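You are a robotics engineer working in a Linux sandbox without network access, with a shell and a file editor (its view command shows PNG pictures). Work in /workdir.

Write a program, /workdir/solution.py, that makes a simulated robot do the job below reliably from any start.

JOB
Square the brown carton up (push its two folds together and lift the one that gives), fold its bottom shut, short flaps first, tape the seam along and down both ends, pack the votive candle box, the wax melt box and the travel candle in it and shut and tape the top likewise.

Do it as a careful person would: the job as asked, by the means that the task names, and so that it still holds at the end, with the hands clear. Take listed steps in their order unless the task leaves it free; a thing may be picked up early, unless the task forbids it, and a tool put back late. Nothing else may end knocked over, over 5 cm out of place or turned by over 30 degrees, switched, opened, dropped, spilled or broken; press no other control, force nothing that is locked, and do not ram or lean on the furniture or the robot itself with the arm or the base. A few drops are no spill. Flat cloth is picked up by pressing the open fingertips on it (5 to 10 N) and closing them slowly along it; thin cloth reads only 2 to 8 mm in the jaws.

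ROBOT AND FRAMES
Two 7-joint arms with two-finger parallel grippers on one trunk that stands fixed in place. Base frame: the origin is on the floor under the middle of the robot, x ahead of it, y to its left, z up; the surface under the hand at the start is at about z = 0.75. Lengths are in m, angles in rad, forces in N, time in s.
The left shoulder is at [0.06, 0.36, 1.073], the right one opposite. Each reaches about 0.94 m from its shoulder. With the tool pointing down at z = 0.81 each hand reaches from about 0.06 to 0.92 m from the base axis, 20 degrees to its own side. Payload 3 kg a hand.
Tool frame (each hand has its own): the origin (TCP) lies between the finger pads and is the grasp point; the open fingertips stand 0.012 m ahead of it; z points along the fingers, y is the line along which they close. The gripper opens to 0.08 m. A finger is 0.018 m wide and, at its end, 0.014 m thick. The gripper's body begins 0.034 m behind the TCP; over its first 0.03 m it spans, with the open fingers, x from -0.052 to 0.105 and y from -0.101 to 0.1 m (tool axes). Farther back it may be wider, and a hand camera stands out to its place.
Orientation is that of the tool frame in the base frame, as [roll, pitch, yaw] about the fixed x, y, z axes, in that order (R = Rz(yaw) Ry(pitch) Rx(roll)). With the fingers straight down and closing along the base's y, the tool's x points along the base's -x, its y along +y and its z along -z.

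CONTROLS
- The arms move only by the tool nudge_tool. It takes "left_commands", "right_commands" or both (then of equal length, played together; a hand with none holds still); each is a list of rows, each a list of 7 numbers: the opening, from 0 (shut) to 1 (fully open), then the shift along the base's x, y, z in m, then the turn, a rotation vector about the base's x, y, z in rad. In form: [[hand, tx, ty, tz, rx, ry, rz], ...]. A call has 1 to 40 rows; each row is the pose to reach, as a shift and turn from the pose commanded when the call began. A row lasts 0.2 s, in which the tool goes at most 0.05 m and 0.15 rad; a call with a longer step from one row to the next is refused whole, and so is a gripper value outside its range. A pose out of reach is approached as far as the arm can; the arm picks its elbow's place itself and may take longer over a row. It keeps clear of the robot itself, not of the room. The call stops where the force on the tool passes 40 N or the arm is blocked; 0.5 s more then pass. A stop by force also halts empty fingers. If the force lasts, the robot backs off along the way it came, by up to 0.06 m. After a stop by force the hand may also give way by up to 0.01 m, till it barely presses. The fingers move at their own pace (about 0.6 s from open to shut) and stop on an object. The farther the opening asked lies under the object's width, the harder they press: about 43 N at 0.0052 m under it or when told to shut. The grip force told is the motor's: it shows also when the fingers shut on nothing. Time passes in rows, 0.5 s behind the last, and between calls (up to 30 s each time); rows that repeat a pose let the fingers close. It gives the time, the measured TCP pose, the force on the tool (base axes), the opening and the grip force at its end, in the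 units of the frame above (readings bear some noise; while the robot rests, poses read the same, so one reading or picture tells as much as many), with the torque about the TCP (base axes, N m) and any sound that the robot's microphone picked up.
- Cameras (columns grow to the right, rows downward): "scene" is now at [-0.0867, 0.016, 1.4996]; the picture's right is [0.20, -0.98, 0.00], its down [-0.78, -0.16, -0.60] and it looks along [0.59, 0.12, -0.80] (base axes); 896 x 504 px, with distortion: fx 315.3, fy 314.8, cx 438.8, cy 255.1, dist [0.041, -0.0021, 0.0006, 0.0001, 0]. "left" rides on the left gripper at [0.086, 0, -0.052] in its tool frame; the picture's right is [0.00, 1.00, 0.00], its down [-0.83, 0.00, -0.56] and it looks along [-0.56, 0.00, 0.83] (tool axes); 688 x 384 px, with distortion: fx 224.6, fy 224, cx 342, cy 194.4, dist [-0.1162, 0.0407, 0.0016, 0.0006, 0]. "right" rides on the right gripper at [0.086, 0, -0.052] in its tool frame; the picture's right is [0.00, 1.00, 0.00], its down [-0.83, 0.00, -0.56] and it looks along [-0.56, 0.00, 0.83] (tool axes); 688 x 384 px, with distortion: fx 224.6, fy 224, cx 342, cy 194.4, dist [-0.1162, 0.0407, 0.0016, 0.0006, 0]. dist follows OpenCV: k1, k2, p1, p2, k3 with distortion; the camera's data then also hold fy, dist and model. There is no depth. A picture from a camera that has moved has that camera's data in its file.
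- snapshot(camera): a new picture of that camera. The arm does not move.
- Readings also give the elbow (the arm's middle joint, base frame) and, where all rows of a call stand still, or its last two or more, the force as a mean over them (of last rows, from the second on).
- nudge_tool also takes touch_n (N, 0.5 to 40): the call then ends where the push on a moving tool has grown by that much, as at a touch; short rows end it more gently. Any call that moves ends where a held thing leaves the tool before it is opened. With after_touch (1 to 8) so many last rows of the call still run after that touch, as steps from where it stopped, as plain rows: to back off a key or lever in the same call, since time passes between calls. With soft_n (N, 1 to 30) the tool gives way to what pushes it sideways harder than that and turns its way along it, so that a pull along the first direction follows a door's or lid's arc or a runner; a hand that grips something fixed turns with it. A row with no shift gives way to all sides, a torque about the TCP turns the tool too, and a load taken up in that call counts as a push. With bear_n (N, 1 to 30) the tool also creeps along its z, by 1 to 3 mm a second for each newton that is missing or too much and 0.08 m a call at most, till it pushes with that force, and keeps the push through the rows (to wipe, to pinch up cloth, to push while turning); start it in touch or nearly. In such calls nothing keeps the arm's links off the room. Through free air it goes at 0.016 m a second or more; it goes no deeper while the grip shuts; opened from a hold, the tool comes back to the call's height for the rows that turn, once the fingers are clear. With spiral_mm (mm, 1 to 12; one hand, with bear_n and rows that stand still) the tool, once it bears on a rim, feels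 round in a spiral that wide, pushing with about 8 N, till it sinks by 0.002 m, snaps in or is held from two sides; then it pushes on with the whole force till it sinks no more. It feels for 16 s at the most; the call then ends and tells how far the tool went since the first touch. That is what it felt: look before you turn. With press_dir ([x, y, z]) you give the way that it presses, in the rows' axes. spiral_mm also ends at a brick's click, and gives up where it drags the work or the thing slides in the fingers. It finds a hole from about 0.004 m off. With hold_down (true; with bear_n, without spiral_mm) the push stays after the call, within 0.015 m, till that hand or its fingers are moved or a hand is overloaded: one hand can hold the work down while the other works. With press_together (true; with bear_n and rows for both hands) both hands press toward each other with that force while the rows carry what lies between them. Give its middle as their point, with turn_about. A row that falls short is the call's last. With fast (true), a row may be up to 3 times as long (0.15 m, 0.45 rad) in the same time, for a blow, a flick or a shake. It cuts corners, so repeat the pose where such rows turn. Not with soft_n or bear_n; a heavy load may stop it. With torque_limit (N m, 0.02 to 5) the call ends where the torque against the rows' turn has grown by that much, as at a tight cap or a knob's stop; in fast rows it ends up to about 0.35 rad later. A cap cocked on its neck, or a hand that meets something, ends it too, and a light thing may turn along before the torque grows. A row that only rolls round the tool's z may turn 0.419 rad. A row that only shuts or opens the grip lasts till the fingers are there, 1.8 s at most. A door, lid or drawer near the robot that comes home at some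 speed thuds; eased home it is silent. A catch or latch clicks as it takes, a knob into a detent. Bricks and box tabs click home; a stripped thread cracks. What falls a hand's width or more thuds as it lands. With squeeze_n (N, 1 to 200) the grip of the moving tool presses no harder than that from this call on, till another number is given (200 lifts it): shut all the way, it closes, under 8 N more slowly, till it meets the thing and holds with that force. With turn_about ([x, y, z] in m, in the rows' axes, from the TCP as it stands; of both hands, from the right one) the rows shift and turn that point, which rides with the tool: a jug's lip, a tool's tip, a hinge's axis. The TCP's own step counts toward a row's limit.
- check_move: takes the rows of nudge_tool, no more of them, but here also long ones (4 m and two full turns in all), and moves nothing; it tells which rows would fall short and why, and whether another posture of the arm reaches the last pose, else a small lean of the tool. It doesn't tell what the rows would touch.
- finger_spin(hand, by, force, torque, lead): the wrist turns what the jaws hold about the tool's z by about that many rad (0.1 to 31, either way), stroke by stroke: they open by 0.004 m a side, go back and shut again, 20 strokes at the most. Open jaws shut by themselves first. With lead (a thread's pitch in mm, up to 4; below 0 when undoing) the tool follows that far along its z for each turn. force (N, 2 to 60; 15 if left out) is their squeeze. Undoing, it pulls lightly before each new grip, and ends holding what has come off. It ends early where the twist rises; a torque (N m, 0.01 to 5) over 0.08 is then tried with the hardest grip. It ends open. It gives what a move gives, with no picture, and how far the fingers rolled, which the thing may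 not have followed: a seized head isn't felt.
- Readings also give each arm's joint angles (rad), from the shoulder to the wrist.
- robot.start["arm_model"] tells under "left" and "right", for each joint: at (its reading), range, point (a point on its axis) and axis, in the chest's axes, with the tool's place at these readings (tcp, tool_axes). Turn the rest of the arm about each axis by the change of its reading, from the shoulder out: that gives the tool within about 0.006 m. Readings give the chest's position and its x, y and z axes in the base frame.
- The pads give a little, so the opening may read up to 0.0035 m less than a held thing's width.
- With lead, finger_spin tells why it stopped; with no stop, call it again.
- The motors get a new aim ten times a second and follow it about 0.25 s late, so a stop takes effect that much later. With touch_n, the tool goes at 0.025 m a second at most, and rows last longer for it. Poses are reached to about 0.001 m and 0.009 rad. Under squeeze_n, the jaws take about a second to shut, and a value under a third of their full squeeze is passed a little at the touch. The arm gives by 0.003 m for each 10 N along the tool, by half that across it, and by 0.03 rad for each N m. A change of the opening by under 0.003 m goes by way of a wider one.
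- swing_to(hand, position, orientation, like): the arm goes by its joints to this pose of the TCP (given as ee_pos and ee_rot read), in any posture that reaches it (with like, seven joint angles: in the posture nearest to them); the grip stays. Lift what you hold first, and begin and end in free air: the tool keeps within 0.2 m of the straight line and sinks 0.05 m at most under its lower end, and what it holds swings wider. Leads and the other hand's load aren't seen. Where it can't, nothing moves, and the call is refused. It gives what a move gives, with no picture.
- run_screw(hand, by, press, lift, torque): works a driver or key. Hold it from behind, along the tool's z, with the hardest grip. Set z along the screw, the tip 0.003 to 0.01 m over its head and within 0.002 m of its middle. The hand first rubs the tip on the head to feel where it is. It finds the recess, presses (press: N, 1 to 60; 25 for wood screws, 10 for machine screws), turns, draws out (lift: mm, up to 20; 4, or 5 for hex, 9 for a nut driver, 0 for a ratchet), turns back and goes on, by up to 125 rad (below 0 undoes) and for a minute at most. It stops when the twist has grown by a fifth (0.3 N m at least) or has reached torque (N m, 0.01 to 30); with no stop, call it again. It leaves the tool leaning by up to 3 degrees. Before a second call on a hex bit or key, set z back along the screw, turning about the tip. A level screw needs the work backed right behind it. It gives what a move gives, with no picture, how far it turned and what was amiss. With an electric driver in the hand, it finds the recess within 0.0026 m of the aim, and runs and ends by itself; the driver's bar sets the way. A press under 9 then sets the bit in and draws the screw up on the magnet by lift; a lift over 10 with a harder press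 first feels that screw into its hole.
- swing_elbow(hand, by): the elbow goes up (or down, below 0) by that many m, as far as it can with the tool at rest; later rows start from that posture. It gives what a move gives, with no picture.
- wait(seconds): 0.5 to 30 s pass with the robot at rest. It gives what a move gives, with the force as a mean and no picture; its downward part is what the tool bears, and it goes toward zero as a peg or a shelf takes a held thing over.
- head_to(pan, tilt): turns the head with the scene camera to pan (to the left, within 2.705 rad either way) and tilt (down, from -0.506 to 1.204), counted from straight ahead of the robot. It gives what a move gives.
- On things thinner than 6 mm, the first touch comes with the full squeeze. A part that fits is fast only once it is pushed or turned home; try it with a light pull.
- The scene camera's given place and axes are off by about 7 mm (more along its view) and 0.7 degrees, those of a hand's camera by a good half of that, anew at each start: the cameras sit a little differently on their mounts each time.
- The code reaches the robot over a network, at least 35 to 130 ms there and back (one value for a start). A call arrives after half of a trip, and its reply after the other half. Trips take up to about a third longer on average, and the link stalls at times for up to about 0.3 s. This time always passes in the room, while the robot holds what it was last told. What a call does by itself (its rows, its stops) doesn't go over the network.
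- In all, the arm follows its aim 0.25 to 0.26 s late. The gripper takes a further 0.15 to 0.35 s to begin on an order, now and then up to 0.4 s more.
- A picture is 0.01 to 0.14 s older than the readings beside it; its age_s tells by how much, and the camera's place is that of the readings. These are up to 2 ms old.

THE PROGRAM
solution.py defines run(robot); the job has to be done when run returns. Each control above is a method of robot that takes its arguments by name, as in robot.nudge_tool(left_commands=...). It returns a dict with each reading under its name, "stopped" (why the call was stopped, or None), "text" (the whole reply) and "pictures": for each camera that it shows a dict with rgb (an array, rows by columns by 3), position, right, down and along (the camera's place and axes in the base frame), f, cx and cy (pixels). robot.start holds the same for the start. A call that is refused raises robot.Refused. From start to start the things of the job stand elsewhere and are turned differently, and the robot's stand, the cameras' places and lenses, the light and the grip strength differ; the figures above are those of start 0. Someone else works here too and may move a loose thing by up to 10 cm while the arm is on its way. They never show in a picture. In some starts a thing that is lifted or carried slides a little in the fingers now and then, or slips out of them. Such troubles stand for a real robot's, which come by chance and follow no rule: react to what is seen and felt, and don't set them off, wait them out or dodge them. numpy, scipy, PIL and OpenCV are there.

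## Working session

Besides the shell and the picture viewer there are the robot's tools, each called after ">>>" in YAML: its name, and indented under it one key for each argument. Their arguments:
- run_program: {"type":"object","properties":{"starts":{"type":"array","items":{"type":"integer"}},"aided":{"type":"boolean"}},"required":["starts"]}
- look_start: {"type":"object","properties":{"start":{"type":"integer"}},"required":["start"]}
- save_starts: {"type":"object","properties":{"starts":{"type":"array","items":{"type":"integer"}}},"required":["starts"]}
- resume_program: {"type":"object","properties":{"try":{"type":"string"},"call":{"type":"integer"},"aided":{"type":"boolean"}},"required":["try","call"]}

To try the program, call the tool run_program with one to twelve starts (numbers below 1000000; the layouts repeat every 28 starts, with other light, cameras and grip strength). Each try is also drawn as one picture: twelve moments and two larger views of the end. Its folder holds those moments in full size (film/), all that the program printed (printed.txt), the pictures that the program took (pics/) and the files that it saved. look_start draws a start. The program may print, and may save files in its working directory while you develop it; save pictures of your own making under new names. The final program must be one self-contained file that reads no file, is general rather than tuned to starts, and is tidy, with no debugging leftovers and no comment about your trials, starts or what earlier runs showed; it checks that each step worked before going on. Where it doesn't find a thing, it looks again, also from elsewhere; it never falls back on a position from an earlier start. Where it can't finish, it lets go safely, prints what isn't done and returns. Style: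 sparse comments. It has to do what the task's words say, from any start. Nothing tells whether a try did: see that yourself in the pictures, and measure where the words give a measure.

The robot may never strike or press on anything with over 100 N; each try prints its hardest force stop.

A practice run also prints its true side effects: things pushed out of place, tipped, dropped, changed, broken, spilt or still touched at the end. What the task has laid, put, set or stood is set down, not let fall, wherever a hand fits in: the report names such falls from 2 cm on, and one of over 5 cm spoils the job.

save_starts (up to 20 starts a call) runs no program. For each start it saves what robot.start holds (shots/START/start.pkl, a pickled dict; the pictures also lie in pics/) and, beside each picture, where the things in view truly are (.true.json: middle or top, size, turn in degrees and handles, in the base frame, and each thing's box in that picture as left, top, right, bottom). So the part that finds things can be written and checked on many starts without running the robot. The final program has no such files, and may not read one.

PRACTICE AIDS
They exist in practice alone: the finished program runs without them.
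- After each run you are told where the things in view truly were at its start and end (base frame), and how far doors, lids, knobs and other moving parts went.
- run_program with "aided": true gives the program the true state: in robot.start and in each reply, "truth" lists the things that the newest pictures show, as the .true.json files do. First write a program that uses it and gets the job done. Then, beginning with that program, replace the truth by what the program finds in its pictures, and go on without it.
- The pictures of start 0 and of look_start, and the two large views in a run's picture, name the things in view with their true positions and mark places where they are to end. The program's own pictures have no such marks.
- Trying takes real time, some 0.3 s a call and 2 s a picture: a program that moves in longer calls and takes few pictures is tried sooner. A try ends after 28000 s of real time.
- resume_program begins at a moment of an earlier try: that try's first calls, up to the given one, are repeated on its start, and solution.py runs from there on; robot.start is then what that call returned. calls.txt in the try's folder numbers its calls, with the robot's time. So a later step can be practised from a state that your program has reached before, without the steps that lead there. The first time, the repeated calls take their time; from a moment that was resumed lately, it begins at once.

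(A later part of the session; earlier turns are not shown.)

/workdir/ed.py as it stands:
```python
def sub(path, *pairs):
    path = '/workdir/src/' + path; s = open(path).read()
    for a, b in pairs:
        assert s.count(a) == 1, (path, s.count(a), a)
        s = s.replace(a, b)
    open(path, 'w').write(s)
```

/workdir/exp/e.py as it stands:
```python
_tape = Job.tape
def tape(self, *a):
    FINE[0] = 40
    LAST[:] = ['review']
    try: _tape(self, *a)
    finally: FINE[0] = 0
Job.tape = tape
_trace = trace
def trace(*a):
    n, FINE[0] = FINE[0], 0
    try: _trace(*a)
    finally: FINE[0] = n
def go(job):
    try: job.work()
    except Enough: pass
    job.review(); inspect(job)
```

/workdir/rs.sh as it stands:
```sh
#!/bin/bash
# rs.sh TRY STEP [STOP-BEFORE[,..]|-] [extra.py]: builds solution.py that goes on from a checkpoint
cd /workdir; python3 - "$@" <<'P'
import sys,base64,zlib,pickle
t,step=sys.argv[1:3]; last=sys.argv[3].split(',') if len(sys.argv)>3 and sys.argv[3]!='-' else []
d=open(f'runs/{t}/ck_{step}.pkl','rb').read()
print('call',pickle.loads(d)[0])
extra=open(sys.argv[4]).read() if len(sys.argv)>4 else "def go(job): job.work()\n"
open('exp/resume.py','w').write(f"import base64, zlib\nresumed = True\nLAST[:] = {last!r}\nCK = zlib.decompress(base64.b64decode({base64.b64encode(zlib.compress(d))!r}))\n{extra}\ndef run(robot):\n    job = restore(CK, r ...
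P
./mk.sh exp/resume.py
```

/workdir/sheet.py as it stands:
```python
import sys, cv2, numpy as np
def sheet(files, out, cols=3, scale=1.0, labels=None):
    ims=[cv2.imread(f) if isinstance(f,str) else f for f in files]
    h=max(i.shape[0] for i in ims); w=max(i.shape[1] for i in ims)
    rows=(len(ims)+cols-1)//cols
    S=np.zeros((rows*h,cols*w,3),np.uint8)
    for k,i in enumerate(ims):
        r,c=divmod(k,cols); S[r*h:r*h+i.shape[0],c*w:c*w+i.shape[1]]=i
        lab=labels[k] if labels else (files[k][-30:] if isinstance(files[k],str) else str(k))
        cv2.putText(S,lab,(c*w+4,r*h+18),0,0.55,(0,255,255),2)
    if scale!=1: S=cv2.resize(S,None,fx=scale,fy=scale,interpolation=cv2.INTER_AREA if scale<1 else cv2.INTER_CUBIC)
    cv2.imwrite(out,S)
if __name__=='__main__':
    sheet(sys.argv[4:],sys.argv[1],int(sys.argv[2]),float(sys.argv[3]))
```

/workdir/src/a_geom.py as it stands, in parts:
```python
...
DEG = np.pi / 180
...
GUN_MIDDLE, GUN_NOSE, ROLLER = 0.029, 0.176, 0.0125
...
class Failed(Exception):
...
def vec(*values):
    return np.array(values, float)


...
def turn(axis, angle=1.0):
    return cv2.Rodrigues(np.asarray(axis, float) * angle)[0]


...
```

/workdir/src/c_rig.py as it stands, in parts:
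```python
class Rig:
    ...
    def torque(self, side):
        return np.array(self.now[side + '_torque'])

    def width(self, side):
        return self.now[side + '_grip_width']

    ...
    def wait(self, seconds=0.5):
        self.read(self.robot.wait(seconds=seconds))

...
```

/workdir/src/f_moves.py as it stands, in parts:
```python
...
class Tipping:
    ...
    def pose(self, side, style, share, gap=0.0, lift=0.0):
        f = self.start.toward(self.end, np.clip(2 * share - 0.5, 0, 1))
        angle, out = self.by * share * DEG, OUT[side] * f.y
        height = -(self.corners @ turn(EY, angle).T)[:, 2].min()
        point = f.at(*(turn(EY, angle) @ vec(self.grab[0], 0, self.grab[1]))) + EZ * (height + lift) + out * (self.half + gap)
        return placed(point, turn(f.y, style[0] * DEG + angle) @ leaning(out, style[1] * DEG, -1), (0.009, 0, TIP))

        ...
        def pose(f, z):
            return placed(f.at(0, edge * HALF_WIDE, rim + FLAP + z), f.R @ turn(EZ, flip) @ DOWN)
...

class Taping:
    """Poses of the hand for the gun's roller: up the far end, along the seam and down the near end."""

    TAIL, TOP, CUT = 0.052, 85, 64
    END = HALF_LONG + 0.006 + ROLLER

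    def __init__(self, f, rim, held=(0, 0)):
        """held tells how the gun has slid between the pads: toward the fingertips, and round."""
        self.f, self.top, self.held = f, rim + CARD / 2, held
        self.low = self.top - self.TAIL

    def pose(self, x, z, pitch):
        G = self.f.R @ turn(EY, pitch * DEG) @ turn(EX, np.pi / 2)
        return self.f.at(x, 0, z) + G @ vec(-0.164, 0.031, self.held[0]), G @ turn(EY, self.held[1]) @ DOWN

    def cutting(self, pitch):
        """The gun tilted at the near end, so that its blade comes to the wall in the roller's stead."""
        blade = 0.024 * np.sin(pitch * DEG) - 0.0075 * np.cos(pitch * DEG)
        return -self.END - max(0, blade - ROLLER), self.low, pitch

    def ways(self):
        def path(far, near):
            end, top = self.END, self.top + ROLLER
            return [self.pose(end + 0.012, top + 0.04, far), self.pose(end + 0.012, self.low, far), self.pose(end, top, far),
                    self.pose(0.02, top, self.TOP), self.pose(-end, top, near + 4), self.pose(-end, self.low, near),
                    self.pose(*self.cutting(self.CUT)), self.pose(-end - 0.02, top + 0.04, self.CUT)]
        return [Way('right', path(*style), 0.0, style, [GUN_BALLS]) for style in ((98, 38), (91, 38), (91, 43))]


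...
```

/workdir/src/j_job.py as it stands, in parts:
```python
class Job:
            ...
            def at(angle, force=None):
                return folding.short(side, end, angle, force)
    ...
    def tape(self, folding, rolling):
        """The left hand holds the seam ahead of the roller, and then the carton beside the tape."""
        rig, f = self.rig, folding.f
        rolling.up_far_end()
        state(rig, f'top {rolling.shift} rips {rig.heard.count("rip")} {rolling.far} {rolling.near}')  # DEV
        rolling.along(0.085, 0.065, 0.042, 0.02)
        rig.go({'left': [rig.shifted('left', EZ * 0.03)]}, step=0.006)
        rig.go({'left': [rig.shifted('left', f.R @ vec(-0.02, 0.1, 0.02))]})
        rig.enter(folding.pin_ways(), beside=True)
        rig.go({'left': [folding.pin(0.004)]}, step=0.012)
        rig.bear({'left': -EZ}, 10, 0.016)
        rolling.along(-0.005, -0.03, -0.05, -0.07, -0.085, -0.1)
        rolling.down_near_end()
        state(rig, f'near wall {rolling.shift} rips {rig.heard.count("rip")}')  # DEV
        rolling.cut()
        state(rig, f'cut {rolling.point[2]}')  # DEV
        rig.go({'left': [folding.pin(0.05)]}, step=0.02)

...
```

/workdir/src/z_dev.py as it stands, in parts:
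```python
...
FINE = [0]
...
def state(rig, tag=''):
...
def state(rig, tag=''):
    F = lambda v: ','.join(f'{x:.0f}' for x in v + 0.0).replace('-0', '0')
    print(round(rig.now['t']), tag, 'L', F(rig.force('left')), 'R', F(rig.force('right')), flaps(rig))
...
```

```bash
cd /workdir && tail -n +10 runs/065_start9/log.txt | sed 's/ sq8.//; s/^\([0-9]*\) */\1 /' | cut -c1-130; ls runs/065_start9/pics | tail -30 | grep png | tr '\n' ' '
```

```text
 (0.4661, 0.1002, 1.6) [0.0028 0.0008 0.0129] [ 0. -1. 45. 50. 50.]
263 SEE inverted (0.4675, 0.1002, 1.0) err -2,-0,-1.5 v 1 90 90 90 90 [shut n65 a0.94 f0.38; shut n63 a0.86 f0.44; shut n63 a0.86 
271 SEE tape (0.4327, -0.2321, 5.3) err -0,0,0.3 [tape n223 a0.97 f0.94]
 held [ 3.6 -0.5 -3.3] [1.3 0.3] 67 0.89
285 gun 0.0220 19.7 L -1,0,17 R 0,-1,-4 B= @2,1,-1.0
 held [ 1.5 -0.3 -3.9] [0.6 0.9] 69 0.85
297 [120. 117.  98.] [12.  0.] tw0.0 N0.4,0.2 w0.0 r0 L -1,1,17 R 0,0,-4 B= @2,1,-1.0
298 [120. 117.  98.] [9.5 0. ] tw0.0 N0.1,-0.1 w0.0 r0 L -1,-1,18 R 0,0,-5 B= @2,1,-1.0
299 [120. 117.  98.] [6.7 0. ] tw0.0 N0.2,0.1 w0.0 r0 L -1,0,17 R 0,-1,-4 B= @2,1,-1.0
300 [120. 117.  98.] [4. 0.] tw0.0 N0.2,0.0 w0.0 r0 L -1,0,18 R 0,0,-4 B= @2,1,-1.0
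300 [120. 117.  98.] [1.2 0. ] tw0.0 N0.3,0.4 w0.0 r0 L -1,0,17 R 1,0,-4 B= @2,1,-1.0
301 [120. 117.  98.] [-1.3  0. ] tw0.0 N0.9,0.8 w0.0 r0 L 0,0,17 R 1,0,-4 B= @2,1,-1.0
302 [120. 117.  98.] [-3.  0.] tw0.0 N3.3,1.1 w0.0 r0 L -1,0,18 R 4,0,-4 B= @2,1,-1.0
303 [120. 117.  98.] [-1.1  0. ] tw0.0 N1.3,-0.2 w0.0 r0 L 0,-1,16 R 0,1,-4 B= @2,1,-1.0
304 [120. 117.  98.] [-1.1  0. ] tw1.0 N2.8,-0.6 w0.0 r0 L -2,0,18 R 2,0,-5 B= @2,1,-1.0
304 [120. 117.  98.] [-1.1  0. ] tw2.0 N3.3,0.0 w0.1 r0 L -1,0,17 R 3,-1,-4 B= @2,1,-1.0
305 [120. 117.  98.] [-1.1  0. ] tw3.0 N3.6,0.1 w0.5 r0 L -2,0,17 R 4,-1,-4 B= @2,1,-1.0
306 [120. 117.  98.] [-1.1  0. ] tw5.5 N4.4,0.1 w1.2 r0 L -1,0,18 R 4,0,-4 B= @2,1,-1.0
307 [120. 117.  98.] [-1.1  0. ] tw8.0 N4.4,-0.1 w1.9 r0 L -2,0,18 R 4,0,-4 B= @2,1,-1.0
308 [120. 117.  98.] [-1.1  0. ] tw10.5 N5.2,-0.0 w2.4 r0 L -1,0,17 R 5,0,-5 B= @2,1,-1.0
309 [120. 127.  98.] [-1.1  0. ] tw10.5 N4.4,-0.4 w2.4 r1 L -2,0,17 R 4,1,-5 B= @2,1,-1.0
310 [120. 127.  98.] [-1.1  0. ] tw13.0 N6.5,0.4 w3.3 r1 L -2,1,17 R 7,0,-4 B= @2,1,-1.0
311 [120. 136.  98.] [-1.1  0. ] tw13.0 N5.6,0.4 w3.4 r1 L -2,1,18 R 5,-1,-4 B= @2,1,-1.0
312 [120. 146.  98.] [-1.1  0. ] tw13.0 N5.9,0.2 w3.4 r2 L -2,0,18 R 5,0,-4 B= @2,1,-1.0
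313 [120. 155.  98.] [-1.1  0. ] tw13.0 N5.3,-1.0 w3.4 r2 L -1,1,18 R 5,-1,-5 B= @2,1,-1.0
315 [120. 165.  98.] [-1.1  0. ] tw13.0 N5.4,-0.7 w3.5 r3 L -2,1,19 R 4,0,-5 B= @2,1,-1.0
316 [120. 165.  98.] [-1.1  0. ] tw0.0 N1.3,0.9 w0.1 r3 L -1,0,18 R 1,-1,-4 B= @2,1,-1.0
321 [100. 184.  88.] [1.9 0. ] tw0.0 N5.4,10.3 w0.1 r4 L -2,0,18 R 5,0,6 B= @2,1,-1.0
321 top [0.0019 0.001 ] rips 4 98 38 L -2,0,18 R 5,0,6 B= @2,1,-1.0
322 [ 85. 184.  85.] [1.9 1. ] tw0.0 N4.6,2.7 w2.3 r4 L -2,1,18 R 4,0,-2 B= @2,1,-1.0
324 [ 65. 184.  85.] [ 1.9 -0.3] tw0.0 N5.4,4.1 w4.5 r4 L -2,0,18 R 5,-1,0 B= @2,1,-1.0
326 [ 42. 184.  85.] [ 1.9 -1.2] tw0.0 N8.0,5.8 w7.3 r4 L -2,0,18 R 6,-1,2 B= @2,1,-1.0
328 [ 20. 184.  85.] [ 1.9 -1.5] tw0.0 N7.7,15.8 w8.0 r4 L 0,1,17 R 1,-2,12 B= @2,1,-1.0
339 [ -5. 184.  81.] [1.9 0.5] tw0.0 N2.8,6.6 w7.3 r6 L -4,0,12 R 0,0,2 B= @2,2,-1.0
341 [-30. 184.  78.] [1.9 0.4] tw0.0 N2.5,7.8 w6.0 r8 L -4,0,12 R 1,-1,3 B= @2,2,-1.0
344 [-50. 184.  75.] [1.9 0.6] tw0.0 N2.2,6.0 w5.3 r10 L -3,0,12 R 1,0,1 B= @2,2,-1.0
346 [-70. 184.  72.] [1.9 0.3] tw0.0 N1.7,5.9 w4.2 r11 L -4,-1,12 R 1,0,1 B= @2,2,-1.0
348 [-85. 184.  70.] [ 1.9 -0. ] tw0.0 N1.1,9.5 w4.1 r12 L -4,0,12 R 1,0,5 B= @2,2,-1.0
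350 [-100.  184.   60.] [1.9 0.7] tw0.0 N0.6,8.9 w1.5 r14 L -5,0,12 R -1,-1,4 B= @2,2,-1.0
355 [-120.  160.   38.] [1.9 5.3] tw0.0 N-10.6,16.5 w0.1 r16 L 0,0,10 R -11,1,12 B= @3,2,-1.0
356 [-120.  160.   38.] [-0.1  5.3] tw0.0 N-8.7,15.4 w0.1 r16 L 0,0,11 R -9,1,10 B= @3,2,-1.0
357 [-120.  149.   38.] [-0.1  5.3] tw0.0 N-12.2,19.5 w1.3 r16 L 4,-1,9 R -14,1,13 B= @7,1,0.6
358 [-120.  138.   38.] [-0.1  5.3] tw0.0 N-13.3,21.4 w2.2 r16 L 6,0,9 R -17,0,14 B= @13,1,2.2
359 [-120.  128.   38.] [-0.1  5.3] tw0.0 N-0.5,0.6 w0.7 r16 L -1,1,12 R 0,-1,-3 B= @17,2,2.6
360 [-120.  128.   38.] [-0.1  5.3] tw-2.5 N-0.5,0.3 w1.1 r16 L 2,1,10 R 0,1,-4 B= @17,2,2.6
361 [-120.  128.   38.] [-0.1  5.3] tw-5.0 N0.4,-0.4 w1.1 r16 L 2,1,10 R 0,0,-5 B= @17,2,2.6
362 [-120.  128.   38.] [-0.1  5.3] tw-7.5 N-0.2,0.6 w1.1 r16 L 1,1,10 R 0,0,-3 B= @17,2,2.6
362 [-120.  128.   38.] [-0.1  5.3] tw-10.0 N0.0,-0.2 w1.1 r16 L 2,1,10 R 0,0,-5 B= @17,2,2.6
363 [-120.  128.   38.] [-0.1  5.3] tw-12.5 N-1.1,-0.9 w1.1 r16 L 2,0,10 R -1,0,-6 B= @17,2,2.6
364 [-120.  128.   38.] [-0.1  5.3] tw-15.0 N-3.1,0.5 w1.8 r17 L 2,1,10 R -4,-1,-4 B= @17,2,2.6
365 [-120.  128.   38.] [-0.1  5.3] tw-17.5 N-2.7,0.1 w2.1 r17 L 2,1,10 R -3,-1,-4 B= @17,2,2.6
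366 [-120.  117.   38.] [-0.1  5.3] tw-17.5 N-2.9,1.4 w2.1 r17 L 2,0,11 R -3,-1,-3 B= @17,2,2.6
368 [-120.  117.   38.] [-0.1  5.3] tw0.0 N-0.3,0.1 w2.1 r17 L 1,0,12 R 0,0,-4 B= @17,2,2.6
368 near wall [-0.0001  0.0053] rips 17 L 1,0,12 R 0,0,-4 B= @17,2,2.6
370 [-120.  117.   48.] [-0.1  5.3] tw0.0 N-0.1,0.4 w2.1 r17 L 1,2,11 R 1,0,-4 B= @17,2,2.5
371 [-122.  117.   52.] [-0.1  5.3] tw0.0 N0.1,0.0 w2.1 r17 L 1,0,11 R 0,0,-4 B= @17,2,2.6
372 [-123.  117.   56.] [-0.1  5.3] tw0.0 N0.1,-0.1 w2.1 r17 L 2,1,10 R 0,0,-5 B= @17,2,2.6
374 [-125.  117.   60.] [-0.1  5.3] tw0.0 N0.3,-0.2 w2.1 r17 L 2,0,11 R 0,0,-5 B= @17,2,2.5
375 [-126.  117.   64.] [-0.1  5.3] tw0.0 N0.2,0.6 w2.1 r17 L 1,0,11 R 0,0,-4 B= @17,2,2.5
376 [-127.  117.   68.] [-0.1  5.3] tw0.0 N0.2,0.5 w2.1 r17 L 2,0,11 R 0,0,-4 B= @17,2,2.5
377 [-128.  117.   72.] [-0.1  5.3] tw0.0 N0.2,-0.3 w2.0 r17 L 0,0,10 R 0,0,-5 B= @17,2,2.5
378 [-129.  117.   76.] [-0.1  5.3] tw0.0 N-0.8,2.9 w0.1 r17 L 1,0,11 R -2,0,-2 B= @17,2,2.5
 Trouble in seal: the tape was not cut
 RETRY 378 seal:1975 tape:2355 tape:2057 cut:1680 
 TEXT 382 ['heard: snap']
 == 11lay_gun call 214 t 382
403 SEE tape (0.4356, -0.2317, 5.7) err -0,1,0.7 [tape n223 a0.98 f0.95]
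 == 12review call 225 t 403
408 SEE inverted (0.4846, 0.1037, 6.3) err 0,0,0.1 v 2 91 89 90 90 [inve n211 a0.85 f0.48; inve n206 a0.85 f0.45; inve n260 a0.84 
 == 13end call 235 t 421
162_right.png 166_right.png 167_scene.png 172_right.png 177_right.png 243_scene.png 244_left.png 245_right.png 258_right.png 259_scene.png 262_scene.png 263_left.png 264_right.png 266_right.png 269_right.png 
```

```bash
cd /workdir && python sheet.py v/a.png 2 1.2 runs/065_start9/pics/{266_right,269_right,263_left,264_right}.png
```

```text
(no output)
```

View /workdir/v/a.png

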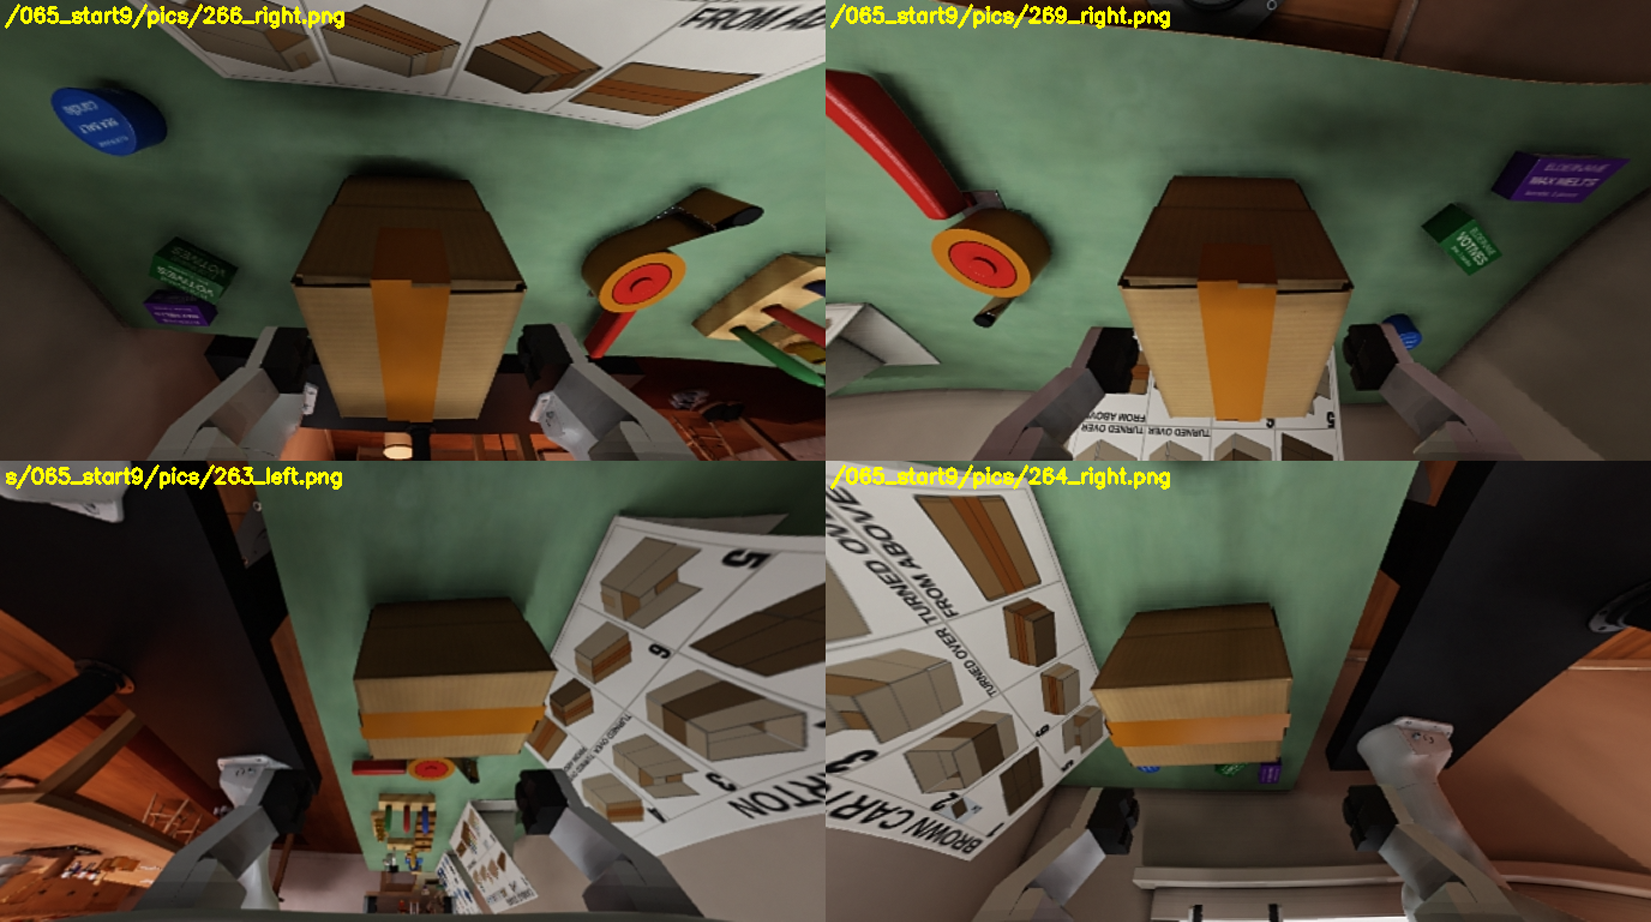

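```bash
cd /workdir && cat > src/i_roll.py <<'E'


class Rolling:
    """Guides the gun's roller over the carton by feel. Tape sticks only where it is pressed firmly, and on the end walls
    that pries a weak grip open; so there the hand is twisted about its grip, which leaves the gun where it is."""

    UP, ON = vec(0, 1), vec(-1, 0)

    def __init__(self, rig, moves, far, near):
        rig.wait()
        self.rig, self.moves, self.near = rig, moves, near
        self.at, self.pitch, self.twist = vec(moves.END + 0.012, moves.top + 0.05), far, 0.0
        self.rest, self.width, rig.heard = self.load(), rig.width('right'), ''

    def go(self, by=0.0, pitch=None, step=0.004):
        self.at, self.pitch = self.at + by, pitch or self.pitch
        p, R = self.moves.pose(*self.at, self.pitch)
        self.rig.go({'right': [(p, turn(self.moves.f.y, self.twist * DEG) @ R)]}, step, 12 * step)
        self.note()  # DEV

    def note(self):  # DEV
        if FINE[0]: state(self.rig, f'   {(self.at * 1000).round(1)} p{self.pitch:.0f} tw{self.twist:.1f} N{self.felt(self.ON):.1f},{self.felt(-self.UP):.1f} w{(self.rig.width("right") - self.width) * 1000:.1f} r{self.rig.heard.count("rip")}')  # DEV

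    def load(self):
        """Force along the seam, force upward and torque, less the torque of the gun's weight."""
        f, pitch = self.moves.f, self.pitch * DEG
        return vec(*self.rig.force('right') @ f.R[:, ::2], self.rig.torque('right') @ f.y - 0.21 * np.cos(pitch) - 0.09 * np.sin(pitch))

    def felt(self, way):
        """How hard the roller presses one way; the torque is the finer reading."""
        x, z = (self.moves.f.o - self.moves.pose(0, 0, self.pitch)[0]) @ self.moves.f.R[:, ::2]
        return -way @ np.linalg.lstsq([[1, 0], [0, 1], [20 * z, -20 * x]], (self.load() - self.rest) * (1, 1, 20), rcond=None)[0]

    def meet(self, way, force, give):
        for _ in range(14):
            missing = force - self.felt(way)
            if missing < 0.2 * force:
                return
            self.go(way * min(missing * give, 0.003))
        raise Failed('the roller did not meet the carton')

    def roll_on_wall(self, way, force, height):
        for rise in np.diff(np.linspace(self.at[1], height, 6), prepend=self.at[1]):
            self.go(self.UP * rise)
            while self.felt(way) < force and abs(self.twist) < 17:
                self.twist -= way[0] * (2.0 if self.rig.width('right') > self.width + 0.0004 else 1.0)
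                self.go()
        self.twist = 0.0
        self.go()

    def round_edge(self, way, force, aside, mark):
        """Steps one way as far as a mark, and aside wherever the edge stands against that."""
        for _ in range(40):
            if self.felt(way) > force:
                self.go(aside * 0.002)
            elif (mark - self.at) @ way > 0:
                self.go(way * 0.0025)
            else:
                return
        raise Failed('the roller did not get round the edge')

    def up_far_end(self):
        moves = self.moves
        for force in 4.6, 5.2, 5.7:
            self.go(vec(moves.END + 0.012 - self.at[0], 0))
            self.go(vec(0, moves.low - self.at[1]), step=0.015)
            self.meet(self.ON, 2.0, 0.0013)
            self.roll_on_wall(self.ON, force, moves.top - 0.002)
            if 'rip' in self.rig.heard:
                self.round_edge(self.ON, 2.2, self.UP, self.at + self.ON * 0.024)
                return self.meet(-self.UP, 7.0, 0.0003)
        raise Failed('the tape did not take')

    def along(self, *xs):
        for x in xs:
            self.go(vec(x - self.at[0], 0), np.interp(x, [-0.08, -0.03, 0.05], [self.near, 70, self.moves.TOP]))
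            self.at[1] -= np.clip((7 - self.felt(-self.UP)) * 0.0003, -0.003, 0.002)
            self.go()

    def down_near_end(self):
        top = self.at[1]
        self.round_edge(-self.UP, 3.0, self.ON, self.at - self.UP * 0.02)
        self.meet(-self.ON, 2.0, 0.0012)
        self.roll_on_wall(-self.ON, 5.0, top - ROLLER - self.moves.TAIL)

    def cut(self):
        for pitch in range(48, 84, 4):
            self.go(self.ON * (blade_lead(pitch) - blade_lead(self.pitch)), pitch, 0.005)
            if 'snap' in self.rig.heard:
                self.go(self.ON * 0.02, step=0.005)
                return self.go(self.UP * 0.1, step=0.02)
        raise Failed('the tape was not cut')
E
python - <<'E'
from ed import sub
sub('f_moves.py', ('''    def cutting(self, pitch):
        """The gun tilted at the near end, so that its blade comes to the wall in the roller's stead."""
        blade = 0.024 * np.sin(pitch * DEG) - 0.0075 * np.cos(pitch * DEG)
        return -self.END - max(0, blade - ROLLER), self.low, pitch

''', ''), ('''class Taping:''', '''def blade_lead(pitch):
    """How much nearer than the roller the blade comes to the near wall as the gun is tilted."""
    return max(0, 0.024 * np.sin(pitch * DEG) - 0.0075 * np.cos(pitch * DEG) - ROLLER)


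class Taping:'''), ('self.pose(*self.cutting(self.CUT))', 'self.pose(-end - blade_lead(self.CUT), self.low, self.CUT)'))
sub('j_job.py', ("{rolling.shift} rips {rig.heard.count(\"rip\")} {rolling.far} {rolling.near}", "{rolling.at} rips {rig.heard.count(\"rip\")} {rolling.pitch} {rolling.near}"),
 ("near wall {rolling.shift}", "near wall {rolling.at}"), ("rolling.point[2]", "rolling.pitch"),
 ("rolling.along(0.085, 0.065, 0.042, 0.02)", "rolling.along(0.08, 0.06, 0.04, 0.02)"),
 ("rolling.along(-0.005, -0.03, -0.05, -0.07, -0.085, -0.1)", "rolling.along(-0.005, -0.03, -0.043, -0.055, -0.068, -0.08, -0.092)"))
E
./rs.sh 057_start9 10seal - exp/e.py
```

```text
call 109
```

>>> resume_program:
  try: "057_start9"
  call: 109
  aided: true

```text
start 9: the program ran to its end; ended at 470 s after 191 calls; force stops 0; side effects: none; picture: runs/066_start9/film.png
truly, at the start (base frame, m): brown carton middle [0.44, 0.16, 0.752], turned -90.0 degrees; votive candle box middle [0.43, 0.395, 0.77], turned 58.0 degrees; brown carton inside top [0.398, 0.16, 0.823], turned -90.0 degrees; wax melt box middle [0.338, 0.453, 0.764], turned 93.0 degrees; travel candle middle [0.626, 0.402, 0.77], turned 110.0 degrees; brown carton back wall middle [0.44, 0.02, 0.761], turned to 178.0 degrees (shut 90.0, open 0.0); brown carton back top flap middle [0.524, 0.02, 0.761], turned to 0.0 degrees (shut 90.0, open 0.0); brown carton front top flap middle [0.524, 0.16, 0.752], turned to 0.0 degrees (shut 90.0, open 0.0); brown carton left wall middle [0.44, 0.19, 0.758], turned to 2.0 degrees (shut 90.0, open 0.0); brown carton left top flap middle [0.52, 0.19, 0.758], turned to 0.0 degrees (shut 90.0, open 0.0); brown carton back bottom flap middle [0.356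, 0.02, 0.761], turned to 0.0 degrees (shut 90.0, open 0.0); brown carton front bottom flap middle [0.356, 0.16, 0.752], turned to 0.0 degrees (shut 90.0, open 0.0); brown carton left bottom flap middle [0.36, 0.19, 0.758], turned to 0.0 degrees (shut 90.0, open 0.0); carton leaflet middle [0.769, 0.09, 0.883], turned -90.0 degrees; red tape gun middle [0.459, -0.213, 0.779], turned 5.0 degrees
truly, at the end (base frame, m): brown carton middle [0.493, 0.029, 0.869], turned 4.0 degrees; votive candle box middle [0.43, 0.395, 0.77], turned 58.0 degrees; brown carton inside top [0.487, 0.1, 0.911], turned 4.0 degrees; wax melt box middle [0.338, 0.453, 0.764], turned 93.0 degrees; travel candle middle [0.626, 0.402, 0.77], turned 110.0 degrees; brown carton left bottom flap middle [0.425, 0.094, 0.913], turned to 89.9 degrees (shut 90.0, open 0.0); brown carton left wall middle [0.389, 0.093, 0.869], turned to 87.3 degrees (shut 90.0, open 0.0); brown carton front bottom flap middle [0.49, 0.064, 0.917], turned to 90.2 degrees (shut 90.0, open 0.0); brown carton back bottom flap middle [0.491, 0.137, 0.917], turned to 90.1 degrees (shut 90.0, open 0.0); brown carton back wall middle [0.489, 0.172, 0.869], turned to 92.7 degrees (shut 90.0, open 0.0); brown carton left top flap middle [0.389, 0.093, 0.789], turned to 0.0 degrees (shut 90.0, open 0.0); brown carton front top flap middle [0.493, 0.029, 0.785], turned to 1.0 degrees (shut 90.0, open 0.0); brown carton back top flap middle [0.489, 0.172, 0.785], turned to 0.8 degrees (shut 90.0, open 0.0); red tape gun middle [0.468, -0.211, 0.779], turned 5.0 degrees; carton leaflet middle [0.769, 0.09, 0.883], turned -90.0 degrees
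truly, parts that move: brown carton back wall turns from 90 (shut) to 0 (open) degrees: 178 at the start, 92.7 to 178 on the way, 92.7 at the end; brown carton back top flap turns from 90 (shut) to 0 (open) degrees: 0 at the start, 0 to 2.6 on the way, 0.8 at the end; brown carton front top flap turns from 90 (shut) to 0 (open) degrees: 0 at the start, -0.4 to 2 on the way, 1 at the end; brown carton left wall turns from 90 (shut) to 0 (open) degrees: 2 at the start, 2 to 87.3 on the way, 87.3 at the end; brown carton left top flap turns from 90 (shut) to 0 (open) degrees: 0 at the start, 0 to 0 on the way, 0 at the end; brown carton back bottom flap turns from 90 (shut) to 0 (open) degrees: 0 at the start, -0.7 to 90.3 on the way, 90.1 at the end; brown carton front bottom flap turns from 90 (shut) to 0 (open) degrees: 0 at the start, -0.7 to 90.4 on the way, 90.2 at the end; brown carton left bottom flap turns from 90 (shut) to 0 (open) degrees: 0 at the start, 0 to 91.4 on the way, 89.9 at the end
Trouble in seal: the tape was not cut
UNDONE shutting and taping the bottom, packing the votive candle box, packing the wax melt box, packing the travel candle, shutting and taping the top
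```

```bash
cd /workdir && cat > rl.sh <<'E'
#!/bin/bash
# rl.sh TRY: compact log of the rolling steps
grep -A200 -m1 '^[0-9]*    \[' runs/$1/log.txt | sed 's/ sq8.//; s/ B=//; s/^[0-9]* *\[ */[/; s/ L [-0-9,]* / /; s/tw0.0 //; s/  */ /g' | cut -c1-90 | awk '{ k=$NF; if (k==last && k ~ /^@/) $NF=""; last=k; printf "%s| ", $0; if (NR%3==0) print "" }'
E
chmod +x rl.sh; grep -E "held|gun " runs/066_start9/log.txt; ./rl.sh 066_start9
```

```text
222 held L -1,1,5 R 0,-1,0 Bl91 Br92 sq87 @-2,0,-0.4
264 seam held L -2,0,18 R 0,0,-1 B= sq87 @-2,1,0.1
  held [ 5.6 -0.3 -3.2] [1.8 0.9] 75 0.91
286 gun 0.0222 20.1 L 0,0,18 R 0,0,-4 B= sq87 @2,1,-1.1
  held [ 3.2 -0.  -2.9] [1.  1.1] 70 0.76
== 11lay_gun call 280 t 432
[132. 219.] p98 N0.2,0.4 w0.0 r0 R 0,0,-4 @2,1,-1.1| [132. 117.] p98 N0.4,1.0 w0.0 r0 R 0,0,-3 | [129.9 117. ] p98 N0.1,0.0 w0.0 r0 R 0,0,-4 | 
[127.4 117. ] p98 N0.5,0.9 w0.0 r0 R 0,0,-4 | [125.5 117. ] p98 N0.0,0.8 w0.0 r0 R 1,0,-4 | [122.9 117. ] p98 N0.3,0.7 w0.0 r0 R 0,-1,-4 | 
[120.7 117. ] p98 N0.8,1.1 w0.0 r0 R 1,0,-4 | [119.1 117. ] p98 N1.8,1.0 w0.0 r0 R 2,0,-3 | [119.1 117. ] p98 N1.9,0.1 w0.0 r0 R 2,0,-4 | 
[119.1 117. ] p98 tw1.0 N2.8,-0.4 w0.0 r0 R 2,0,-5 | [119.1 117. ] p98 tw2.0 N3.0,-0.2 w0.1 r0 R 3,0,-5 | [119.1 117. ] p98 tw3.0 N3.7,-0.4 w-0.2 r0 R 3,0,-4 | 
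[119.1 117. ] p98 tw4.0 N4.4,1.0 w0.7 r0 R 4,-1,-3 | [119.1 117. ] p98 tw6.0 N3.8,0.3 w1.2 r0 R 4,-1,-4 | [119.1 117. ] p98 tw8.0 N4.3,0.7 w1.7 r0 R 5,0,-4 | 
[119.1 117. ] p98 tw10.0 N4.6,0.1 w2.5 r0 R 5,0,-4 | [119.1 127. ] p98 tw10.0 N4.2,-0.5 w2.5 r1 R 4,1,-5 | [119.1 127. ] p98 tw12.0 N6.2,0.9 w3.0 r1 R 6,0,-4 | 
[119.1 137. ] p98 tw12.0 N5.1,0.2 w3.0 r2 R 5,0,-4 | [119.1 147. ] p98 tw12.0 N5.0,-0.7 w3.0 r2 R 4,-1,-5 | [119.1 157. ] p98 tw12.0 N4.8,0.5 w3.0 r3 R 4,-1,-4 | 
[119.1 167. ] p98 tw12.0 N4.8,-0.5 w3.0 r3 R 4,1,-5 | [119.1 167. ] p98 N0.9,-0.1 w-0.3 r3 R 1,-1,-4 | [116.6 167. ] p98 N2.9,-0.7 w-0.3 r3 R 3,1,-5 | 
[116.6 169. ] p98 N3.5,0.6 w-0.3 r3 R 3,0,-4 | [116.6 171. ] p98 N3.0,-0.3 w-0.3 r3 R 3,0,-5 | [116.6 173. ] p98 N3.4,-0.2 w-0.3 r3 R 3,-2,-4 | 
[116.6 175. ] p98 N2.7,0.4 w-0.3 r3 R 2,0,-4 | [116.6 177. ] p98 N2.7,0.1 w-0.3 r3 R 2,0,-4 | [116.6 179. ] p98 N1.5,0.8 w-0.3 r3 R 1,0,-3 | 
[114.1 179. ] p98 N4.6,2.6 w-0.3 r4 R 4,0,-2 | [114.1 181. ] p98 N3.4,2.2 w-0.3 r4 R 2,1,-2 | [114.1 183. ] p98 N1.7,1.8 w-0.3 r4 R 2,0,-3 | 
[111.6 183. ] p98 N3.8,2.8 w-0.3 r4 R 3,0,-1 | [111.6 185. ] p98 N2.4,1.3 w-0.3 r4 R 1,0,-3 | [111.6 187. ] p98 N1.8,2.5 w-0.5 r4 R 1,1,-2 | 
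[109.1 187. ] p98 N2.8,5.2 w-0.5 r4 R 3,0,1 | [109.1 189. ] p98 N0.9,2.5 w-0.5 r4 R 1,0,-2 | [106.6 189. ] p98 N0.4,3.8 w-0.5 r4 R 0,0,-1 | 
[104.1 189. ] p98 N1.0,1.9 w-0.5 r4 R 0,0,-2 | [101.6 189. ] p98 N0.5,3.2 w-0.5 r4 R 0,1,-1 | [99.1 189. ] p98 N0.2,3.5 w-0.5 r4 R 0,1,-1 | 
[96.6 189. ] p98 N0.8,6.5 w-0.5 r4 R 1,1,2 | [94.1 189. ] p98 N0.5,4.9 w-0.5 r4 R 0,0,1 | [94.1 188.4] p98 N0.1,5.9 w-0.5 r4 R 1,0,1 | 
336 top [0.0941 0.1884] rips 4 98 38 R 1,0,1 | [80. 188.4] p85 N0.8,8.0 w-0.5 r5 R 1,0,4 | [80. 188.7] p85 N0.7,6.9 w-0.5 r5 R 1,0,2 | 
[60. 188.7] p85 N0.9,6.9 w-0.5 r6 R 1,-1,2 | [60. 188.7] p85 N0.8,7.9 w-0.5 r6 R 1,1,4 | [40. 188.7] p83 N0.9,9.5 w-0.5 r7 R 1,0,5 | 
[40. 189.4] p83 N0.5,5.5 w-0.5 r7 R 2,0,1 | [20. 189.4] p79 N0.6,7.0 w-0.5 r8 R 0,0,3 | [20. 189.4] p79 N0.8,7.4 w-0.5 r8 R 0,0,3 | 
[-5. 189.4] p75 N0.6,8.2 w-0.5 r10 R 0,0,4 | [-5. 189.8] p75 N0.3,6.0 w-0.5 r10 R 0,0,2 | [-30. 189.8] p70 N0.3,2.4 w-0.5 r11 R 0,0,-2 | 
[-30. 188.4] p70 N0.1,6.2 w-0.5 r11 R -1,-1,2 | [-43. 188.4] p62 N0.8,6.8 w-0.5 r12 R 1,0,2 | [-43. 188.3] p62 N0.3,8.1 w-0.5 r12 R 0,0,4 | 
[-55. 188.3] p54 N0.7,4.8 w-0.5 r12 R 0,0,0 | [-55. 187.7] p54 N-0.1,7.3 w-0.5 r12 R 0,-1,3 | [-68. 187.7] p46 N0.6,3.1 w-0.5 r13 R 0,-1,-1 | 
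[-68. 186.5] p46 N-0.2,5.9 w-0.5 r13 R 0,0,2 | [-80. 186.5] p38 N-0.5,5.3 w-0.5 r14 R 0,0,1 | [-80. 186.] p38 N-0.2,6.0 w-0.5 r14 R 0,0,1 | 
[-92. 186.] p38 N0.7,4.3 w-0.5 r14 R 0,0,0 | [-92. 185.2] p38 N-0.4,6.1 w-0.5 r14 R -1,0,1 | [-94. 185.2] p38 N0.3,6.3 w-0.5 r15 R 0,0,2 | 
[-96. 185.2] p38 N0.1,6.8 w-0.1 r15 R 0,0,3 | [-98. 185.2] p38 N0.9,5.0 w-0.1 r15 R 1,0,1 | [-100. 185.2] p38 N1.2,4.1 w-0.1 r15 R 2,0,0 | 
[-102. 185.2] p38 N-0.4,5.1 w-0.1 r15 R -1,1,0 | [-104. 185.2] p38 N0.2,5.7 w-0.1 r15 R 0,0,1 | [-106. 185.2] p38 N-0.0,5.3 w-0.1 r15 R 0,0,1 @3,1,-1.5| 
[-108. 185.2] p38 N-0.1,5.0 w-0.1 r15 R 0,-1,1 | [-110. 185.2] p38 N-0.9,5.4 w-0.1 r15 R -1,-1,1 | [-112. 185.2] p38 N-3.3,3.2 w-0.2 r15 R -3,0,-1 | 
[-114. 185.2] p38 N-0.2,-0.1 w-0.2 r15 R 1,0,-4 | [-114. 182.7] p38 N-1.7,1.2 w-0.2 r15 R -2,0,-4 | [-114. 180.2] p38 N-4.0,2.3 w-0.2 r15 R -4,0,-2 | 
[-114. 177.7] p38 N-6.1,6.2 w-0.2 r15 R -5,-1,3 | [-116. 177.7] p38 N-2.6,3.2 w-0.2 r15 R -2,0,-1 | [-118. 177.7] p38 N0.1,0.1 w-0.2 r15 R 0,0,-4 | 
[-118. 175.2] p38 N-1.9,0.5 w-0.2 r15 R -2,0,-4 | [-118. 172.7] p38 N-3.8,1.3 w-0.2 r15 R -3,0,-2 | [-118. 170.2] p38 N-1.3,-0.3 w-0.2 r15 R -1,0,-5 | 
[-118. 167.7] p38 N-5.6,5.7 w-0.2 r16 R -6,-1,1 | [-120. 167.7] p38 N-3.2,4.2 w-0.2 r16 R -4,0,-1 | [-122. 167.7] p38 N0.0,1.6 w-0.2 r16 R 0,0,-3 | 
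[-122. 165.2] p38 N-2.7,6.3 w-0.2 r16 R -3,0,2 | [-124. 165.2] p38 N0.7,4.9 w-0.2 r16 R 1,0,0 | [-126. 165.2] p38 N-0.2,0.3 w-0.2 r16 R 0,1,-4 | 
[-123.8 165.2] p38 N0.2,-0.2 w-0.2 r16 R 1,1,-4 | [-121.1 165.2] p38 N-0.6,0.3 w-0.2 r16 R 0,0,-4 | [-119.5 165.2] p38 N-3.7,1.4 w-0.2 r16 R -3,0,-3 @3,1,-1.1| 
[-119.5 165.2] p38 N-2.9,0.7 w-0.2 r16 R -3,-1,-4 | [-119.5 165.2] p38 tw-1.0 N-2.7,0.3 w0.1 r16 R -3,0,-4 | [-119.5 165.2] p38 tw-2.0 N-2.6,-0.2 w0.4 r16 R -3,0,-5 | 
[-119.5 165.2] p38 tw-3.0 N-3.1,0.6 w0.8 r16 R -2,0,-3 | [-119.5 165.2] p38 tw-5.0 N-4.2,1.5 w1.3 r16 R -4,0,-3 | [-119.5 165.2] p38 tw-7.0 N-3.8,0.6 w2.1 r16 R -4,1,-4 | 
[-119.5 165.2] p38 tw-9.0 N-4.3,0.9 w2.7 r16 R -4,0,-3 | [-119.5 165.2] p38 tw-11.0 N-4.3,0.4 w3.6 r16 R -4,0,-4 @4,1,-0.7| [-119.5 165.2] p38 tw-13.0 N-5.9,1.5 w4.6 r16 R -6,1,-3 | 
[-119.5 156.3] p38 tw-13.0 N-5.5,1.3 w4.3 r17 R -5,0,-3 | [-119.5 147.4] p38 tw-13.0 N-4.9,1.5 w4.3 r17 R -4,0,-2 | [-119.5 147.4] p38 tw-15.0 N-5.2,0.8 w4.9 r17 R -6,1,-4 @4,1,-0.3| 
[-119.5 138.5] p38 tw-15.0 N-5.3,1.4 w4.9 r17 R -6,1,-3 | [-119.5 129.6] p38 tw-15.0 N-5.3,2.2 w4.9 r18 R -5,-1,-2 | [-119.5 120.7] p38 tw-15.0 N-5.5,1.7 w4.9 r18 R -5,0,-2 @5,1,-0.7| 
[-119.5 120.7] p38 N0.1,-0.3 w3.2 r18 R 0,0,-5 @4,1,-0.3| 417 near wall [-0.1195 0.1207] rips 18 R 0,0,-5 | [-119.8 120.7] p48 N0.0,-0.2 w2.2 r18 R 0,0,-4 | 
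[-121.3 120.7] p52 N0.0,-0.3 w1.7 r18 R 0,0,-5 | [-122.7 120.7] p56 N-0.1,0.2 w1.3 r18 R 1,-1,-4 | [-124. 120.7] p60 N-1.7,2.8 w0.9 r18 R -2,0,-2 | 
[-125.3 120.7] p64 N-4.5,6.7 w0.9 r18 R -7,0,2 @5,1,-0.7| [-126.4 120.7] p68 N-5.4,12.9 w1.4 r18 R -9,0,8 | [-127.5 120.7] p72 N-5.0,15.7 w1.9 r18 R -11,1,10 | 
[-128.4 120.7] p76 N-3.9,19.1 w2.8 r18 R -10,2,14 | [-129.3 120.7] p80 N-3.0,23.9 w2.9 r18 R -11,2,20 @5,0,-0.7| Trouble in seal: the tape was not cut| 
 RETRY 429 seal:1976 tape:2356 tape:2058 cut:1681 |  TEXT 432 ['heard: snap']| == 11lay_gun call 280 t 432| 
452 SEE tape (0.4425, -0.2302, 5.7) err -0,1,0.7 [tape n216 a0.96 f0.95]| == 12review call 290 t 452| 457 SEE inverted (0.4902, 0.1005, 4.2) err -1,0,-0.1 v 2 90 91 90 89 [inve n211 a0.86 f0.4| 
== 13end call 300 t 470| 
```

```bash
cd /workdir && python - <<'E'
from ed import sub
sub('i_roll.py', ('''        self.twist = 0.0
        self.go()

    def round_edge''', '''
    def round_edge'''),
('''            if 'rip' in self.rig.heard:
''', '''            self.twist = 0.0
            self.go()
            if 'rip' in self.rig.heard:
'''),
('''        for rise in np.diff(np.linspace(self.at[1], height, 6), prepend=self.at[1]):
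            self.go(self.UP * rise)
            while self.felt(way) < force and abs(self.twist) < 17:
                self.twist -= way[0] * (2.0 if self.rig.width('right') > self.width + 0.0004 else 1.0)
                self.go()
''', '''        self.meet(way, 2.0, 0.0013)
        self.wring(way, force)
        for rise in np.diff(np.linspace(self.at[1], height, 6)):
            self.go(self.UP * rise)
            self.wring(way, force)
'''),
('''    def roll_on_wall(''', '''    def wring(self, way, force):
        while self.felt(way) < force and abs(self.twist) < 17:
            self.twist -= way[0] * (2.0 if self.rig.width('right') > self.width + 0.0004 else 1.0)
            self.go()

    def roll_on_wall('''),
('''            self.meet(self.ON, 2.0, 0.0013)
''', ''), ('''        self.meet(-self.ON, 2.0, 0.0012)
''', ''),
('''        for pitch in range(48, 84, 4):
            self.go(self.ON * (blade_lead(pitch) - blade_lead(self.pitch)), pitch, 0.005)
            if 'snap' in self.rig.heard:
                self.go(self.ON * 0.02, step=0.005)
''', '''        for pitch in range(47, 70, 3):
            self.go(self.ON * (blade_lead(pitch) - blade_lead(self.pitch)), pitch, 0.005)
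            self.wring(-self.ON, 5.0)
            if 'snap' in self.rig.heard:
                self.twist = 0.0
                self.go(self.ON * 0.02, step=0.005)
'''),
('''self.go(vec(x - self.at[0], 0), np.interp(x, [-0.08, -0.03, 0.05], [self.near, 70, self.moves.TOP]))
            self.at[1] -= np.clip((7 - self.felt(-self.UP)) * 0.0003, -0.003, 0.002)
            self.go()''', '''self.go(vec(x - self.at[0], 0), np.interp(x, [-0.08, -0.03, 0.05], [self.near, 70, self.moves.TOP]))
            self.go(self.UP * np.clip((self.felt(-self.UP) - 9) * 0.0003, -0.002, 0.003))'''),
('return self.meet(-self.UP, 7.0, 0.0003)', 'return self.meet(-self.UP, 9.0, 0.0003)'),
('''self.round_edge(self.ON, 2.2, self.UP, self.at + self.ON * 0.024)''', '''self.round_edge(self.ON, 2.2, self.UP, self.at + self.ON * 0.021)'''),
)
sub('j_job.py', ("rolling.along(-0.005, -0.03, -0.043, -0.055, -0.068, -0.08, -0.092)", "rolling.along(0.0, -0.02, -0.035, -0.05, -0.065, -0.08, -0.095)"))
E
grep -n "ROLLER =\|ROLLER$" src/a_geom.py; ./rs.sh 057_start9 10seal - exp/e.py
```

```text
24:GUN_MIDDLE, GUN_NOSE, ROLLER = 0.029, 0.176, 0.0125
call 109
```

>>> resume_program:
  try: "057_start9"
  call: 109
  aided: true

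```text
start 9: the program ran to its end; ended at 456 s after 175 calls; force stops 0; side effects: none; picture: runs/067_start9/film.png
truly, at the start (base frame, m): brown carton middle [0.44, 0.16, 0.752], turned -90.0 degrees; votive candle box middle [0.43, 0.395, 0.77], turned 58.0 degrees; brown carton inside top [0.398, 0.16, 0.823], turned -90.0 degrees; wax melt box middle [0.338, 0.453, 0.764], turned 93.0 degrees; travel candle middle [0.626, 0.402, 0.77], turned 110.0 degrees; brown carton back wall middle [0.44, 0.02, 0.761], turned to 178.0 degrees (shut 90.0, open 0.0); brown carton back top flap middle [0.524, 0.02, 0.761], turned to 0.0 degrees (shut 90.0, open 0.0); brown carton front top flap middle [0.524, 0.16, 0.752], turned to 0.0 degrees (shut 90.0, open 0.0); brown carton left wall middle [0.44, 0.19, 0.758], turned to 2.0 degrees (shut 90.0, open 0.0); brown carton left top flap middle [0.52, 0.19, 0.758], turned to 0.0 degrees (shut 90.0, open 0.0); brown carton back bottom flap middle [0.356, 0.02, 0.761], turned to 0.0 degrees (shut 90.0, open 0.0); brown carton front bottom flap middle [0.356, 0.16, 0.752], turned to 0.0 degrees (shut 90.0, open 0.0); brown carton left bottom flap middle [0.36, 0.19, 0.758], turned to 0.0 degrees (shut 90.0, open 0.0); carton leaflet middle [0.769, 0.09, 0.883], turned -90.0 degrees; red tape gun middle [0.459, -0.213, 0.779], turned 5.0 degrees
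truly, at the end (base frame, m): brown carton middle [0.483, 0.031, 0.869], turned 3.0 degrees; votive candle box middle [0.43, 0.395, 0.77], turned 58.0 degrees; brown carton inside top [0.479, 0.103, 0.911], turned 3.0 degrees; wax melt box middle [0.338, 0.453, 0.764], turned 93.0 degrees; travel candle middle [0.626, 0.402, 0.77], turned 110.0 degrees; brown carton left bottom flap middle [0.416, 0.099, 0.913], turned to 89.8 degrees (shut 90.0, open 0.0); brown carton left wall middle [0.381, 0.099, 0.869], turned to 87.3 degrees (shut 90.0, open 0.0); brown carton front bottom flap middle [0.481, 0.067, 0.917], turned to 90.2 degrees (shut 90.0, open 0.0); brown carton back bottom flap middle [0.484, 0.139, 0.917], turned to 90.2 degrees (shut 90.0, open 0.0); brown carton back wall middle [0.482, 0.175, 0.869], turned to 92.7 degrees (shut 90.0, open 0.0); brown carton left top flap middle [0.381, 0.099, 0.789], turned to 0.0 degrees (shut 90.0, open 0.0); brown carton front top flap middle [0.483, 0.032, 0.785], turned to 0.6 degrees (shut 90.0, open 0.0); brown carton back top flap middle [0.482, 0.174, 0.785], turned to 1.3 degrees (shut 90.0, open 0.0); red tape gun middle [0.471, -0.212, 0.779], turned 5.0 degrees; carton leaflet middle [0.769, 0.09, 0.883], turned -90.0 degrees
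truly, parts that move: brown carton back wall turns from 90 (shut) to 0 (open) degrees: 178 at the start, 92.7 to 178 on the way, 92.7 at the end; brown carton back top flap turns from 90 (shut) to 0 (open) degrees: 0 at the start, 0 to 2.2 on the way, 1.3 at the end; brown carton front top flap turns from 90 (shut) to 0 (open) degrees: 0 at the start, -0.6 to 1.4 on the way, 0.6 at the end; brown carton left wall turns from 90 (shut) to 0 (open) degrees: 2 at the start, 2 to 87.3 on the way, 87.3 at the end; brown carton left top flap turns from 90 (shut) to 0 (open) degrees: 0 at the start, 0 to 0 on the way, 0 at the end; brown carton back bottom flap turns from 90 (shut) to 0 (open) degrees: 0 at the start, -1 to 90.3 on the way, 90.2 at the end; brown carton front bottom flap turns from 90 (shut) to 0 (open) degrees: 0 at the start, -0.7 to 90.4 on the way, 90.2 at the end; brown carton left bottom flap turns from 90 (shut) to 0 (open) degrees: 0 at the start, 0 to 91.7 on the way, 89.8 at the end
UNDONE packing the votive candle box, packing the wax melt box, packing the travel candle, shutting and taping the top
```

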